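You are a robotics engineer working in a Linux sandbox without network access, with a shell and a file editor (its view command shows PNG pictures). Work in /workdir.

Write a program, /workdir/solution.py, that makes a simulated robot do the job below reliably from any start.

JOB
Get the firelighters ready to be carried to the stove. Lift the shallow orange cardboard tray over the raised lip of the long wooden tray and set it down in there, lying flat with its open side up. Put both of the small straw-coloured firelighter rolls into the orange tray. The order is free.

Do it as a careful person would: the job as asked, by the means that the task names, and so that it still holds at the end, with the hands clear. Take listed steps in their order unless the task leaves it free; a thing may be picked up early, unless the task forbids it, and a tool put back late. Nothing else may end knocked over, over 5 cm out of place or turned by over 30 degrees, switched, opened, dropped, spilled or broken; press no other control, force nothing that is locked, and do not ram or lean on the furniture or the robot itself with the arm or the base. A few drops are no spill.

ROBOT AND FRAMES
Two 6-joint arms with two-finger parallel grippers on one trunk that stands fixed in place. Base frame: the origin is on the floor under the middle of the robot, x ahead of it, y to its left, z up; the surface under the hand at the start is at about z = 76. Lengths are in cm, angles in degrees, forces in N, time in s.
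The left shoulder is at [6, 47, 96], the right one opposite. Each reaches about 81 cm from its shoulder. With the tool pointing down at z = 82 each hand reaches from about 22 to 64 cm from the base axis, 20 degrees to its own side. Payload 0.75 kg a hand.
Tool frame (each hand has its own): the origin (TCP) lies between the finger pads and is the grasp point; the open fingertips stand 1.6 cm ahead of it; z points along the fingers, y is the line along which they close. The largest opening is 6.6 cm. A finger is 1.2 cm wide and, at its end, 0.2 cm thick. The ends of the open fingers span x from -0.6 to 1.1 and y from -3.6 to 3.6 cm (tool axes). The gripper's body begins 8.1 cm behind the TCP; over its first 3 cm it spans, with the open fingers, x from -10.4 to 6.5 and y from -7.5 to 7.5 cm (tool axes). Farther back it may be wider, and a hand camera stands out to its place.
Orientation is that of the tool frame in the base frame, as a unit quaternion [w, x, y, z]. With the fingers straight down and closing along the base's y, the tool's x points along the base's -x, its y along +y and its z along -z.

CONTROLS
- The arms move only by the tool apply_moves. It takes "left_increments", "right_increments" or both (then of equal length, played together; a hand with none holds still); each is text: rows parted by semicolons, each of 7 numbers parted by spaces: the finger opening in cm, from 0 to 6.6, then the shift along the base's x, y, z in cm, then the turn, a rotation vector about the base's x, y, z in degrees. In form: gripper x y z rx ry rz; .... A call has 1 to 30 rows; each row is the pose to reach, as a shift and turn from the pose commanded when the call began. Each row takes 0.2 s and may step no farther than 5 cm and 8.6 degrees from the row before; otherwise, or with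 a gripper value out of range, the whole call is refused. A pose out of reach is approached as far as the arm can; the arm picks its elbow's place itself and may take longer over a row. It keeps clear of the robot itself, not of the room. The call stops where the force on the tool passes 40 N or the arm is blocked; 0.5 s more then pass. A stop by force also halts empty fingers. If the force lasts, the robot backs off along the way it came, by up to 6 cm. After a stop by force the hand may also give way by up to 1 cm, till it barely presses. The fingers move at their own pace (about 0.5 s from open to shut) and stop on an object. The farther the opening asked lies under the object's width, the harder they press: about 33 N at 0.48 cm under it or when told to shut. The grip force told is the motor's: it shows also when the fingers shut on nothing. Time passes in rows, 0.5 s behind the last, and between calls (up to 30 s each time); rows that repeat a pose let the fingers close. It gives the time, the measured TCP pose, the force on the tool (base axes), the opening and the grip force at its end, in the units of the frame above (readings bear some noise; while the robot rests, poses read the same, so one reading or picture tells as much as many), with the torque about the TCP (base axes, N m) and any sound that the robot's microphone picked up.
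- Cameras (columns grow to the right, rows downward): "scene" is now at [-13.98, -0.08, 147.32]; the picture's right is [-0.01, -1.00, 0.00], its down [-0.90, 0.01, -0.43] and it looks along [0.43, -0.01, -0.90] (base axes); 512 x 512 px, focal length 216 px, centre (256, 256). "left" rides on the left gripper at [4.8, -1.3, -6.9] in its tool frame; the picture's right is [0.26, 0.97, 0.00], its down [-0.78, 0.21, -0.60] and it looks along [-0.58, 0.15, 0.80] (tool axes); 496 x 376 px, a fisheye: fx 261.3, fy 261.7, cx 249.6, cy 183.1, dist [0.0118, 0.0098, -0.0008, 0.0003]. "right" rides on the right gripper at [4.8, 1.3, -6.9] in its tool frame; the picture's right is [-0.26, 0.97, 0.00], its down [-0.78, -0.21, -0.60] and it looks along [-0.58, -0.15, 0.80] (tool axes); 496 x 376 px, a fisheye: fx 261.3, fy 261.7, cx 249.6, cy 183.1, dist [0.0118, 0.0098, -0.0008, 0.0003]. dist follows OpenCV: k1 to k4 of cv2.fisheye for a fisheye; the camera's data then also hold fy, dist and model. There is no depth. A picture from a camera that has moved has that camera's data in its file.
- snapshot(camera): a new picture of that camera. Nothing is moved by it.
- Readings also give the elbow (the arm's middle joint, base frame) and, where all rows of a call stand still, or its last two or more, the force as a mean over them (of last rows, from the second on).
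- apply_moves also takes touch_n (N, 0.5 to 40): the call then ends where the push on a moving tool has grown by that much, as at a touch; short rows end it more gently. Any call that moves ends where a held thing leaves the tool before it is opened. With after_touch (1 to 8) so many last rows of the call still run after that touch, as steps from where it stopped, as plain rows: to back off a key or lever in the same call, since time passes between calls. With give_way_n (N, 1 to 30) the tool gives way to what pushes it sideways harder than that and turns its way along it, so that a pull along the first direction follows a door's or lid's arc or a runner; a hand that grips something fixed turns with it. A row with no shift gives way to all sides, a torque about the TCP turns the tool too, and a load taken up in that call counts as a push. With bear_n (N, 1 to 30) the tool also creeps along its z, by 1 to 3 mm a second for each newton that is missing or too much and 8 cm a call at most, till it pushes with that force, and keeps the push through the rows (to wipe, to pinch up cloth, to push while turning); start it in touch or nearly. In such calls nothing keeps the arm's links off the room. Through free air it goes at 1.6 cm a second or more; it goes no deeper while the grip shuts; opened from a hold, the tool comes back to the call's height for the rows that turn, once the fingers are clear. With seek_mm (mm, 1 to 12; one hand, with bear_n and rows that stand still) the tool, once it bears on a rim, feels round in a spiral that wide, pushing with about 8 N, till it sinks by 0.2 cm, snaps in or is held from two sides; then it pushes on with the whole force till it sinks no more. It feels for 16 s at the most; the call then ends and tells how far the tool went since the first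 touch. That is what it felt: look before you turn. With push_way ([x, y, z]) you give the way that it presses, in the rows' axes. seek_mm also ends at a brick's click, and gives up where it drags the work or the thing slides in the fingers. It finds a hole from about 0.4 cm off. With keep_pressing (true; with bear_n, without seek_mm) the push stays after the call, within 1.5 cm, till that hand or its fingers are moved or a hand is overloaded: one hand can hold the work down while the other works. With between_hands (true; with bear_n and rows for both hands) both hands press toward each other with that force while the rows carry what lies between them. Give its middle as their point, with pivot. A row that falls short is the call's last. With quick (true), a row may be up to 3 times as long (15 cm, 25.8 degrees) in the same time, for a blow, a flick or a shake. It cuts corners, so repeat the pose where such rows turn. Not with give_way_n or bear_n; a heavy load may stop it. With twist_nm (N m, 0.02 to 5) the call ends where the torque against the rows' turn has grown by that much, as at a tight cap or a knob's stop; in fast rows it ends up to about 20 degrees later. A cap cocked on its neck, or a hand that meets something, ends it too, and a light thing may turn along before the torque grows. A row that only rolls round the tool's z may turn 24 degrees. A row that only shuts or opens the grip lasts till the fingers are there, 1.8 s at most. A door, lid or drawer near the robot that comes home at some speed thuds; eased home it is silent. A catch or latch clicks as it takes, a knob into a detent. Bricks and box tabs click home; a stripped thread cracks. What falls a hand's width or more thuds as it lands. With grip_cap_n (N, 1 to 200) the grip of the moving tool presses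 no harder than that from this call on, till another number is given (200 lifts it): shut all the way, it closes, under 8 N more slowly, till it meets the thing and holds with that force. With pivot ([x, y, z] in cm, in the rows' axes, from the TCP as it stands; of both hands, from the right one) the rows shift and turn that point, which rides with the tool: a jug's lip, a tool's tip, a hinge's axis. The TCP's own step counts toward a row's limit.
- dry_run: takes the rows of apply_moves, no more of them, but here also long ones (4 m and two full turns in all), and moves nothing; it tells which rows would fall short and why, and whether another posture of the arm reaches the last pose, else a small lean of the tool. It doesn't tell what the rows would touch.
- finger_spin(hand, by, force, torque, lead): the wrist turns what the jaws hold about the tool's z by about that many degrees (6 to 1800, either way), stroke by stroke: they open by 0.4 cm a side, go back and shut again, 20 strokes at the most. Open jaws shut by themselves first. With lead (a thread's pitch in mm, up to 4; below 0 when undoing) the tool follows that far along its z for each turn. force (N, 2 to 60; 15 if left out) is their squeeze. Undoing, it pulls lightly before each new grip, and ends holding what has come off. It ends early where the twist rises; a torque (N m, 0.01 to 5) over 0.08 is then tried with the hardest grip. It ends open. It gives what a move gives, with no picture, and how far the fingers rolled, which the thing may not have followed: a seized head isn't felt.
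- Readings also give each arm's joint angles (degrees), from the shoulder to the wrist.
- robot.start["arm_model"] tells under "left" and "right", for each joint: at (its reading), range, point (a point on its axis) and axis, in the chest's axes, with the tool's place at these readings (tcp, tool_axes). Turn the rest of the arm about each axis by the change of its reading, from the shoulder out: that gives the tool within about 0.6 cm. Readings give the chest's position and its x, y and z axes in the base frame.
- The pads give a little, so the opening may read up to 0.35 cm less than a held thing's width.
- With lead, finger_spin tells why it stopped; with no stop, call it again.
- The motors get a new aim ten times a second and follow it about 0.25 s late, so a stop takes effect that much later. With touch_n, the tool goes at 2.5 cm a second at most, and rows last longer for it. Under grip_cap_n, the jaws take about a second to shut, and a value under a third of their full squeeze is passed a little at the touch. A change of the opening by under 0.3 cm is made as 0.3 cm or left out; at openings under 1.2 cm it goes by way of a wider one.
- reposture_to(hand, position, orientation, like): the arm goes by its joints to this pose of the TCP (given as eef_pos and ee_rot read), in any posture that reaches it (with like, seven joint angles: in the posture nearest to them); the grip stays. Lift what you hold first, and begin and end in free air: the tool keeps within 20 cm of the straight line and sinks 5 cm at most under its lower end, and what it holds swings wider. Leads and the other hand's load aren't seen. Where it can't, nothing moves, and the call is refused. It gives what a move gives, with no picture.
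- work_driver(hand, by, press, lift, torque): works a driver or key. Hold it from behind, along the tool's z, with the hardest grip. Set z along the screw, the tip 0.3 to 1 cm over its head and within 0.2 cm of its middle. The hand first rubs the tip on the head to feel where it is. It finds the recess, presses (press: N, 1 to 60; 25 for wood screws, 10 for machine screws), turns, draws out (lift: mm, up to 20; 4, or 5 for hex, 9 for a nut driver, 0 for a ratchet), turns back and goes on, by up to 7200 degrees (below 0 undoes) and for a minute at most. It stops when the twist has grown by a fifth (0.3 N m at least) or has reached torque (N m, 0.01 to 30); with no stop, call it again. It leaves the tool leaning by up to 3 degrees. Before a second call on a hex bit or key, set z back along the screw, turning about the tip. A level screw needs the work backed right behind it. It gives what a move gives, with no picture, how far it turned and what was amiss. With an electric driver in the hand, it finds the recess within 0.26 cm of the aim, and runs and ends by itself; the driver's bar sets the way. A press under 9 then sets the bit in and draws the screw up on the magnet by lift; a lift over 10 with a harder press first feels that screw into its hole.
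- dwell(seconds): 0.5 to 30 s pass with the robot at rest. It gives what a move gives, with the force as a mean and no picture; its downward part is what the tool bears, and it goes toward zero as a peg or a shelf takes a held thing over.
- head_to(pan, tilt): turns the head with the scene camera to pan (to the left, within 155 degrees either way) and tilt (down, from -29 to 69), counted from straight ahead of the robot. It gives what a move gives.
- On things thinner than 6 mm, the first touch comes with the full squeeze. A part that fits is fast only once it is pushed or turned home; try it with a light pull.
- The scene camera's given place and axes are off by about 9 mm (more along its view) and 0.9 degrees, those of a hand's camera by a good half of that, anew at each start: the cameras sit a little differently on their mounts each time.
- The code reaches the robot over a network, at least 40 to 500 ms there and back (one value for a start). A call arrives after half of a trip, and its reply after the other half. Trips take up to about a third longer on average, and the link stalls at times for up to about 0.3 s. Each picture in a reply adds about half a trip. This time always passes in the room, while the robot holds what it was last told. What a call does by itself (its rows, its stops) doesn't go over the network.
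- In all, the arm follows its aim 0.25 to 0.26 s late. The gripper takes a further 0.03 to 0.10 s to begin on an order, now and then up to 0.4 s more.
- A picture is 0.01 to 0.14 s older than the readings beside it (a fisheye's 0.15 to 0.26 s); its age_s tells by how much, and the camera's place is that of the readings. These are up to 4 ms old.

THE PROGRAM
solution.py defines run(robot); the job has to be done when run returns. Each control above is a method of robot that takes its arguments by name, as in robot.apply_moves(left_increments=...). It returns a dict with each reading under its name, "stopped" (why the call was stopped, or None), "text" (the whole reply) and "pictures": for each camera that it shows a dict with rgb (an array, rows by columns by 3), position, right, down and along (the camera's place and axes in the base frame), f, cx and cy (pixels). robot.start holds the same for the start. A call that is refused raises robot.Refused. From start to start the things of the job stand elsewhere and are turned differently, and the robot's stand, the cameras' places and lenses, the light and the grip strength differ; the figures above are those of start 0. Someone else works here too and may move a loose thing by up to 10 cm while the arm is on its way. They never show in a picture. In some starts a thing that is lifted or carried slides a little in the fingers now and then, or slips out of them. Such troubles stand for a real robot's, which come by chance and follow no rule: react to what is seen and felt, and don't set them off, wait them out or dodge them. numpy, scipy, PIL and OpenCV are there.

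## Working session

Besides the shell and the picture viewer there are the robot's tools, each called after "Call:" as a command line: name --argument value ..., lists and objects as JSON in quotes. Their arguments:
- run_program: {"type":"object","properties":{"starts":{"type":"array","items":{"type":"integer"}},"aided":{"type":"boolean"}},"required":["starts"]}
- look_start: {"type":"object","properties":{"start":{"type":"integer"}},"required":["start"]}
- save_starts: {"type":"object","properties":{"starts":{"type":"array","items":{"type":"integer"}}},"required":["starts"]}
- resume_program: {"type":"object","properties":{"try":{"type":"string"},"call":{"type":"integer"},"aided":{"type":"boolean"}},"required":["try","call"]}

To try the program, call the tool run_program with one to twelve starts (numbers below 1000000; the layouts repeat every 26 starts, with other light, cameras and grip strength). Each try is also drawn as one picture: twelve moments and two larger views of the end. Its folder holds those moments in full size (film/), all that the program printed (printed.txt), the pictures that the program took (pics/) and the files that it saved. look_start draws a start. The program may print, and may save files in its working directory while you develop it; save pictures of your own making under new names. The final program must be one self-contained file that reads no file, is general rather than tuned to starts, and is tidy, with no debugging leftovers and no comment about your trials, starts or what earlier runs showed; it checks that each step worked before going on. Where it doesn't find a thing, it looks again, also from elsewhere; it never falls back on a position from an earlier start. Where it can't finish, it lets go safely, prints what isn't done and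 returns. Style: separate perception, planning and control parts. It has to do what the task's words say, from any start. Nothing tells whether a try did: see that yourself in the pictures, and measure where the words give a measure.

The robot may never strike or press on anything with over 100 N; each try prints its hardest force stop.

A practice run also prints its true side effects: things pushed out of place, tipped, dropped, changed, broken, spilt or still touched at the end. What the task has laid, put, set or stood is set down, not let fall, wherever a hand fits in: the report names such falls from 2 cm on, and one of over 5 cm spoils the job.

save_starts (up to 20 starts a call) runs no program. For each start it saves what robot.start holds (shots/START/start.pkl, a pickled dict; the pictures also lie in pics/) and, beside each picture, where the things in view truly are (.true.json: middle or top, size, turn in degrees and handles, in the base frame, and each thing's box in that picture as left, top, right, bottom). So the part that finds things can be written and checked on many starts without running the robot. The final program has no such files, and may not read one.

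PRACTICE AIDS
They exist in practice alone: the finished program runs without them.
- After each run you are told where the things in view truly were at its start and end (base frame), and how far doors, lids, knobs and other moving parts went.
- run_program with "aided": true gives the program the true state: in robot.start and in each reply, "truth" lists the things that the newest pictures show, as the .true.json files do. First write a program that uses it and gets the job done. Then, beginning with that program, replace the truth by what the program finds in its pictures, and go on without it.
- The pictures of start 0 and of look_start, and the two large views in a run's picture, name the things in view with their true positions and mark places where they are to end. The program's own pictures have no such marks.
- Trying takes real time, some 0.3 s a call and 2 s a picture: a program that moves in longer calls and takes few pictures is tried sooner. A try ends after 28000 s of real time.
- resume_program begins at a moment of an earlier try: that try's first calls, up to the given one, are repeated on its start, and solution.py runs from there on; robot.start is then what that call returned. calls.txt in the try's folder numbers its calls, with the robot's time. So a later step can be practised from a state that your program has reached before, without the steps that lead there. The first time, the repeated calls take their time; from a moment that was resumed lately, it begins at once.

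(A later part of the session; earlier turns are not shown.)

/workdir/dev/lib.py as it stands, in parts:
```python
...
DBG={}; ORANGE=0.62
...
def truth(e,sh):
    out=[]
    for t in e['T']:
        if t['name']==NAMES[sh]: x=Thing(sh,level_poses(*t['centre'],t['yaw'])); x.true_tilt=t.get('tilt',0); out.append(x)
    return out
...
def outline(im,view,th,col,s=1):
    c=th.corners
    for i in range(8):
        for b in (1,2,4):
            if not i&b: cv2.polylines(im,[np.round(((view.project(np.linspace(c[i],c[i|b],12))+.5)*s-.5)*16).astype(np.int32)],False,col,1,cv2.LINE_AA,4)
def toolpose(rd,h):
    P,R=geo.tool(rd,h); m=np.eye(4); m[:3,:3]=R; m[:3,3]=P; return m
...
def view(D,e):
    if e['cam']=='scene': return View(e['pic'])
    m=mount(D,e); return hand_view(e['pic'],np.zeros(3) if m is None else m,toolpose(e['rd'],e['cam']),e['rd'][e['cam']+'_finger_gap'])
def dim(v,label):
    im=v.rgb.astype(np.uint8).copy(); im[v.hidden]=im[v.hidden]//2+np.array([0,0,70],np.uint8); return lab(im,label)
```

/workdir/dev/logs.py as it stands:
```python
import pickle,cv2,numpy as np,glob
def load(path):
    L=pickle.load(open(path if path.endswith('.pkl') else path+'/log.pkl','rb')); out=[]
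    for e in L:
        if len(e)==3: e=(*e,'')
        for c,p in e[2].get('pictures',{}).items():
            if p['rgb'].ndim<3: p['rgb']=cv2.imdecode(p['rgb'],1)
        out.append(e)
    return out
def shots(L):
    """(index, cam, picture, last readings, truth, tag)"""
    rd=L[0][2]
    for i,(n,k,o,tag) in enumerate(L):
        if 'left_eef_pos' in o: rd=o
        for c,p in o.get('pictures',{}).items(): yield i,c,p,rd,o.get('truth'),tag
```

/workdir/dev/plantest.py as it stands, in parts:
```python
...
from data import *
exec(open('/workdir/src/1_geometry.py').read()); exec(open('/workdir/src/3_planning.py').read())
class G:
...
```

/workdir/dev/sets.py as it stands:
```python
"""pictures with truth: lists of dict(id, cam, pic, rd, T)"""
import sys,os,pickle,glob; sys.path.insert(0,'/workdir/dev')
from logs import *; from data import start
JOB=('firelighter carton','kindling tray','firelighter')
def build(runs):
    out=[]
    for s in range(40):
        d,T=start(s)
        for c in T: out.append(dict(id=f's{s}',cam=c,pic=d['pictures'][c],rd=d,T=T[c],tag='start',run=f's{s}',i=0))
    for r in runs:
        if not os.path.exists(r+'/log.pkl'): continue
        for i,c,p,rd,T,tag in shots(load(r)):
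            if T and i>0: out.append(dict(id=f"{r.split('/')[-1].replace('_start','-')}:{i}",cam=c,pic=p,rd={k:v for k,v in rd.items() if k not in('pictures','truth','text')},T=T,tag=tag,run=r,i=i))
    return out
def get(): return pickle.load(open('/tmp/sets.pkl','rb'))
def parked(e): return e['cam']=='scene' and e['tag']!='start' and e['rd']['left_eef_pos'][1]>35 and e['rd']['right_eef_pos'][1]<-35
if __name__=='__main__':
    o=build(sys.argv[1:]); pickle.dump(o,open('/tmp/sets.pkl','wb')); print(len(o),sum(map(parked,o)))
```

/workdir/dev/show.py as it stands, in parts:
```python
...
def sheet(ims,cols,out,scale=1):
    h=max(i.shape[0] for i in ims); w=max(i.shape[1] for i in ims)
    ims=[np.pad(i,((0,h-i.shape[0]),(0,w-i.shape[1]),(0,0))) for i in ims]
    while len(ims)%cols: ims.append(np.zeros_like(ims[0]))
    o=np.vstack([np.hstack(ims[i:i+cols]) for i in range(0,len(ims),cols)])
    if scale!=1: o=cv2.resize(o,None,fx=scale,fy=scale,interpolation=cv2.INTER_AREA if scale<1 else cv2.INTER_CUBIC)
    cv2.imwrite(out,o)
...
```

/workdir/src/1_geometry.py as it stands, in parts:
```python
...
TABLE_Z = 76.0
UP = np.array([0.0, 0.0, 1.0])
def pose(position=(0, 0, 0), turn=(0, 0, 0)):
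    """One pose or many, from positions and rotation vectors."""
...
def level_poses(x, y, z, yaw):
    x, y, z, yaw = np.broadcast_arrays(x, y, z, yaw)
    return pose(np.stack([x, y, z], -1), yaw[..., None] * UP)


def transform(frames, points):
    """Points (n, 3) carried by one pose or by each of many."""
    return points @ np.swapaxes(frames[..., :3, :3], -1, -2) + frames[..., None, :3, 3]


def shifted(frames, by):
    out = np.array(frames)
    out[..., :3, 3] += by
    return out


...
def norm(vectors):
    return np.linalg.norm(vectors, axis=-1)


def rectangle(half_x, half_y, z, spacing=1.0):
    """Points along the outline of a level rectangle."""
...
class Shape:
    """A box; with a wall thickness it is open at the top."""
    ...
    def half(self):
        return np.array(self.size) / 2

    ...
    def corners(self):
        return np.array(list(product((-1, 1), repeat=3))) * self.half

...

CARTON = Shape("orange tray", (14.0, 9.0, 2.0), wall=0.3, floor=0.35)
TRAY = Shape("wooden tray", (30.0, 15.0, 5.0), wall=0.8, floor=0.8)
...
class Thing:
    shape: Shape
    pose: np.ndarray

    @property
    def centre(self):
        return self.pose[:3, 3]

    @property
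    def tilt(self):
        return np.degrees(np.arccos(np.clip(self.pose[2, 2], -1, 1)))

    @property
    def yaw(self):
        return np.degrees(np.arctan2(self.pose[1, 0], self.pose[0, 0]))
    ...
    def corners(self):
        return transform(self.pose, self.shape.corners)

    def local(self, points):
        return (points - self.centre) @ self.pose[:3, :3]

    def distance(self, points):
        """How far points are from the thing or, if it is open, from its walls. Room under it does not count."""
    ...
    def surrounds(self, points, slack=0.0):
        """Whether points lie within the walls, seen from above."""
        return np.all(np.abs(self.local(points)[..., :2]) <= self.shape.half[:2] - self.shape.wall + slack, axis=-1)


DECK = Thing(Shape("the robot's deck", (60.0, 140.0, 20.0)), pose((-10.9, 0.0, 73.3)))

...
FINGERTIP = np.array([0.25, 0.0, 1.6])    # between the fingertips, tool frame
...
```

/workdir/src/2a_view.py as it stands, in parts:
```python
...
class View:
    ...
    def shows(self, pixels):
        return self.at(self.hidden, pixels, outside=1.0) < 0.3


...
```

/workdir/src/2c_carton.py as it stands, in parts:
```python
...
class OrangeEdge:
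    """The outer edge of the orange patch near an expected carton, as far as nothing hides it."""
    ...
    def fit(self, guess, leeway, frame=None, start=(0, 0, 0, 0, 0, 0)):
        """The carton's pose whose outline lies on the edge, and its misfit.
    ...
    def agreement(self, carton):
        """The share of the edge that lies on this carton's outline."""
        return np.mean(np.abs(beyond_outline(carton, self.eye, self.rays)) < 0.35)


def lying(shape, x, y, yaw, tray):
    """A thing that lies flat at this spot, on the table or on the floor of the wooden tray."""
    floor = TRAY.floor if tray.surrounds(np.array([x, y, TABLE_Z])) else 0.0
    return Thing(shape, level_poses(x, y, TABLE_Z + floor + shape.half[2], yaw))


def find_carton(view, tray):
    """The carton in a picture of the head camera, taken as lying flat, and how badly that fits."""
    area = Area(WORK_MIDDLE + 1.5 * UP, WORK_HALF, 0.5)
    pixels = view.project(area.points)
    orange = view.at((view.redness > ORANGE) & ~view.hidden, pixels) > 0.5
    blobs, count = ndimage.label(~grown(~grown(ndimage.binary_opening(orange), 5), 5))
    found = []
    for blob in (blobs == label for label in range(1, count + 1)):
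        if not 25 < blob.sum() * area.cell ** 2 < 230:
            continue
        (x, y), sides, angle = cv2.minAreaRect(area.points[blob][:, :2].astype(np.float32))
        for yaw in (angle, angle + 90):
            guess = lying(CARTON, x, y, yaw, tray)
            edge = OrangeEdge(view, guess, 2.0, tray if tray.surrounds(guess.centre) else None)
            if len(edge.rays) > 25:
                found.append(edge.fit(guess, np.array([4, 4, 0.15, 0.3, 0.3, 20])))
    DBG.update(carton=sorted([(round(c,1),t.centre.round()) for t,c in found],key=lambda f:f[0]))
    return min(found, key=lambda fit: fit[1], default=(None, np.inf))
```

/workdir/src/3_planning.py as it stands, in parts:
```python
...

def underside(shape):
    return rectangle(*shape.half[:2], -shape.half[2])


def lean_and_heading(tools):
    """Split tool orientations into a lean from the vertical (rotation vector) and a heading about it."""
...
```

View /workdir/v/b.png

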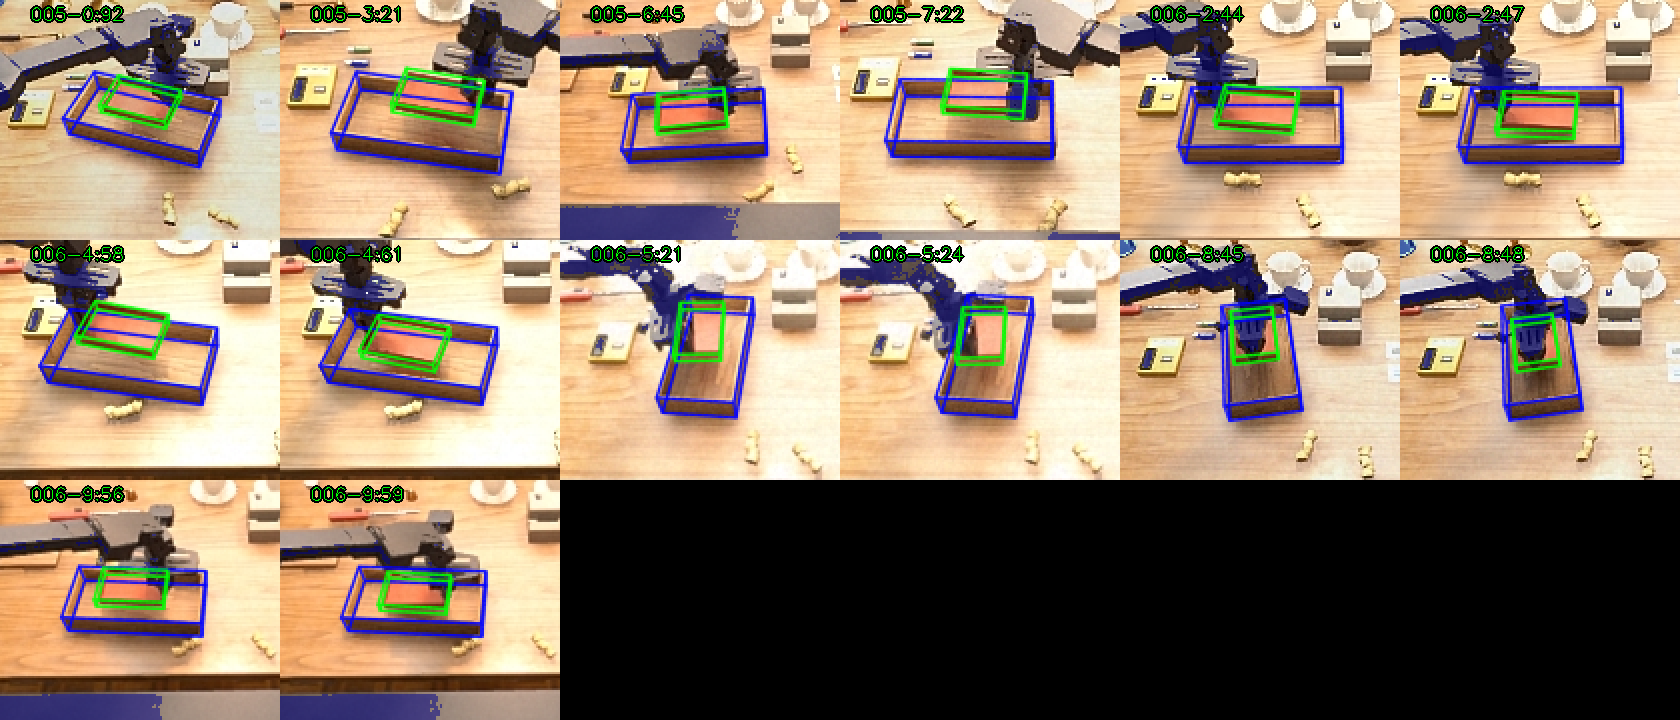

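```bash
cd /workdir && python - <<'E'
p='src/1_geometry.py'; s=open(p).read()
s=s.replace('''    shape: Shape
    pose: np.ndarray

    @property
    def centre''','''    shape: Shape
    pose: np.ndarray
    measured: bool = False    # seen from close by, and not touched since

    @property
    def centre''')
s=s.replace('''    def local(self, points):''','''    def facing_like(self, other):
        """The same box, described with its long axis the way round that the other has it."""
        flipped = self.pose[:3, 0] @ other.pose[:3, 0] < 0
        return replace(self, pose=self.pose @ pose(turn=180 * flipped * UP))

    def levelled(self, pivot):
        """The pose that the thing takes when it swings level about a point."""
        lean = np.cross(self.pose[:3, 2], UP)
        return pose(pivot, lean * self.tilt / max(norm(lean), 1e-9)) @ shifted(self.pose, -pivot)

    def local(self, points):''')
s=s.replace('''DECK = Thing(''','''def lying(shape, x, y, yaw, *containers):
    """A thing that lies flat at this spot, on the table or on the floor of the containers that are there."""
    floor = sum(container.shape.floor for container in containers
                if container.surrounds(np.array([x, y, container.centre[2]])))
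    return Thing(shape, level_poses(x, y, TABLE_Z + floor + shape.half[2], yaw))


LEVEL = 9.0    # a measured tilt under this counts as lying flat

DECK = Thing(''')
open(p,'w').write(s)
p='src/2c_carton.py'; s=open(p).read()
a=s.index('def lying('); b=s.index('def find_carton')
s=s[:a]+s[b:]
s+='''

def carton_in_sight(view, guess, tray):
    """The carton near this guess in a hand camera's picture, lying flat or leaning; None if it is not there."""
    edge = OrangeEdge(view, guess, 5.0, tray if tray.surrounds(guess.centre) else None)
    if len(edge.rays) < 60:
        return None
    carton, misfit = edge.fit(guess, np.array([3, 3, 0.6, 4, 4, 12]))
    DBG['sight']=[round(misfit,1),round(edge.agreement(carton),2),round(carton.tilt)]
    if misfit > 4.0 or carton.tilt > LEVEL:
        starts = [(0, 0, 2, *lean, 0) for lean in ((25, 0), (-25, 0), (0, 20), (0, -20))] + [(0, 0, 5, 0, 0, 0)]
        fits = [edge.fit(guess, np.array([4, 4, 3, 25, 25, 25]), start=start) for start in starts]
        fits = [fit for fit in fits if stands_firm(fit[0], tray)]
        carton, misfit = min([(carton, misfit - 2.0), *fits], key=lambda fit: fit[1])
        DBG['sight']+=[round(misfit,1),round(edge.agreement(carton),2),round(carton.tilt)]
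    return carton if edge.agreement(carton) > 0.7 else None


def stands_firm(carton, tray):
    """Whether the table or the tray could bear the carton in this pose."""
    lowest = carton.corners[:, 2].min() - TABLE_Z
    on_rim = tray.distance(transform(carton.pose, underside(CARTON))).min() < 2.5
    return -1.2 < lowest < 2.0 or (0 < lowest < TRAY.size[2] + 1.2 and on_rim)


def held_carton(view, guess, tool):
    """The carton as it hangs in the fingers by one wall; None if it does not."""
    edge = OrangeEdge(view, guess, 3.0)
    if len(edge.rays) < 60:
        return None
    pinch = tool @ pose(FINGERTIP - 0.6 * UP)
    carton, misfit = edge.fit(guess, np.array([2, 0.15, 0.6, 8, 12, 4]), pinch)
    if misfit > 6.0:
        starts = [(0, 0, 0, 0, swing, 0) for swing in (-50, -25, 25, 50)] + [(0, 0, 0, droop, 0, 0) for droop in (-25, 25)]
        fits = [edge.fit(guess, np.array([2, 0.2, 0.8, 20, 35, 6]), pinch, start) for start in starts]
        carton, misfit = min([(carton, misfit - 2.0), *fits], key=lambda fit: fit[1])
    DBG['held']=[round(misfit,1),round(edge.agreement(carton),2),round(carton.tilt)]
    return carton if misfit < 20 and edge.agreement(carton) > 0.7 else None


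def carried_carton(view, guess):
    """The carton in the fingers, in a picture of the head camera; None if too little of it shows."""
    edge = OrangeEdge(view, guess, 3.5)
    if len(edge.rays) < 30:
        return None
    carton, misfit = edge.fit(guess, np.array([2, 2, 0.2, 2, 2, 6]))
    DBG['carried']=[round(misfit,1),round(edge.agreement(carton),2),len(edge.rays)]
    return carton if misfit < 32 else None
'''
open(p,'w').write(s)
p='src/3_planning.py'; s=open(p).read()
s=s.replace('''def underside(shape):
    return rectangle(*shape.half[:2], -shape.half[2])


''','')
open(p,'w').write(s)
p='src/1_geometry.py'; s=open(p).read()
s=s.replace('''CARTON = Shape(''','''def underside(shape):
    return rectangle(*shape.half[:2], -shape.half[2])


CARTON = Shape(''')
open(p,'w').write(s)
E
cd dev && cat > t_lean.py <<'E'
from lib import *
D=get(); ims=[]; n=0; tr=None
for e in D:
    if e['tag']=='start': continue
    tr=(truth(e,TRAY) or [tr])[0]
    if e['cam']=='scene': continue
    tp=toolpose(e['rd'],e['cam']); T=truth(e,CARTON); gap=e['rd'][e['cam']+'_finger_gap']; held=e['rd'][e['cam']+'_grip_force']>3
    if not T or norm((T[0].centre-tp[:3,3])[:2])>9 or tp[2,3]<80.8 or tp[2,3]>95 or (held and gap<1.2): continue
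    T=T[0]; v=view(D,e); g=lying(CARTON,*T.centre[:2]+[1,-1],T.yaw+3,tr); DBG['sight']=None; t0=time.time(); c=carton_in_sight(v,g,tr); n+=1
    if c is None or T.true_tilt>5 or c.tilt>6 or len(DBG['sight'])>3:
        print(e['id'],'z %.0f'%tp[2,3],'held' if held else '',DBG['sight'],'true tilt',T.true_tilt,c and (c.centre-T.centre),'%.1fs'%(time.time()-t0)); im=dim(v,e['id'])
        if c: outline(im,v,c,(0,255,0))
        ims.append(im)
print(n); sheet(ims[:15],5,'../v/a.png',.6)
from logs import load
for r in('../runs/006_start9','../runs/006_start4','../runs/005_start3'):
    print([ (o['left_finger_gap'],o['right_finger_gap'])[o['right_grip_force']>3] for n,k,o,t in load(r) if 'left_finger_gap' in o and max(o['left_grip_force'],o['right_grip_force'])>3][::3])
E
python t_lean.py | sed 's/np.float64//g'
```

```text
006-2:91 z 87 held [(4.2), (0.94), 1, (2.2), (0.94), 1] true tilt 0 [-0.22  1.95 -0.45] 0.2s
006-4:28 z 88  [(7.9), (1.0), 8, (1.4), (1.0), 24] true tilt 35 [ 0.44  0.08 -1.06] 0.1s
006-4:33 z 89  [(25.8), (0.94), 16, (2.5), (1.0), 30] true tilt 35 [-0.17 -0.04 -0.14] 0.2s
006-4:36 z 84  [(15.0), (0.95), 8, (1.5), (1.0), 31] true tilt 35 [ 0.26  0.09 -0.07] 0.1s
006-4:42 z 89  [(4.7), (1.0), 4, (2.3), (1.0), 9] true tilt 0 [-0.18 -0.21  0.99] 0.1s
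113
[0.23, 0.23, 0.23, 0.23, 0.0, 2.32, 2.35, 2.32, 2.32, 2.32]
[0.22, 0.4, 0.22, 0.22, 2.32, 2.32, 2.32, 2.32]
[0.21, 0.21, 2.34, 2.34, 2.34, 2.34]
```

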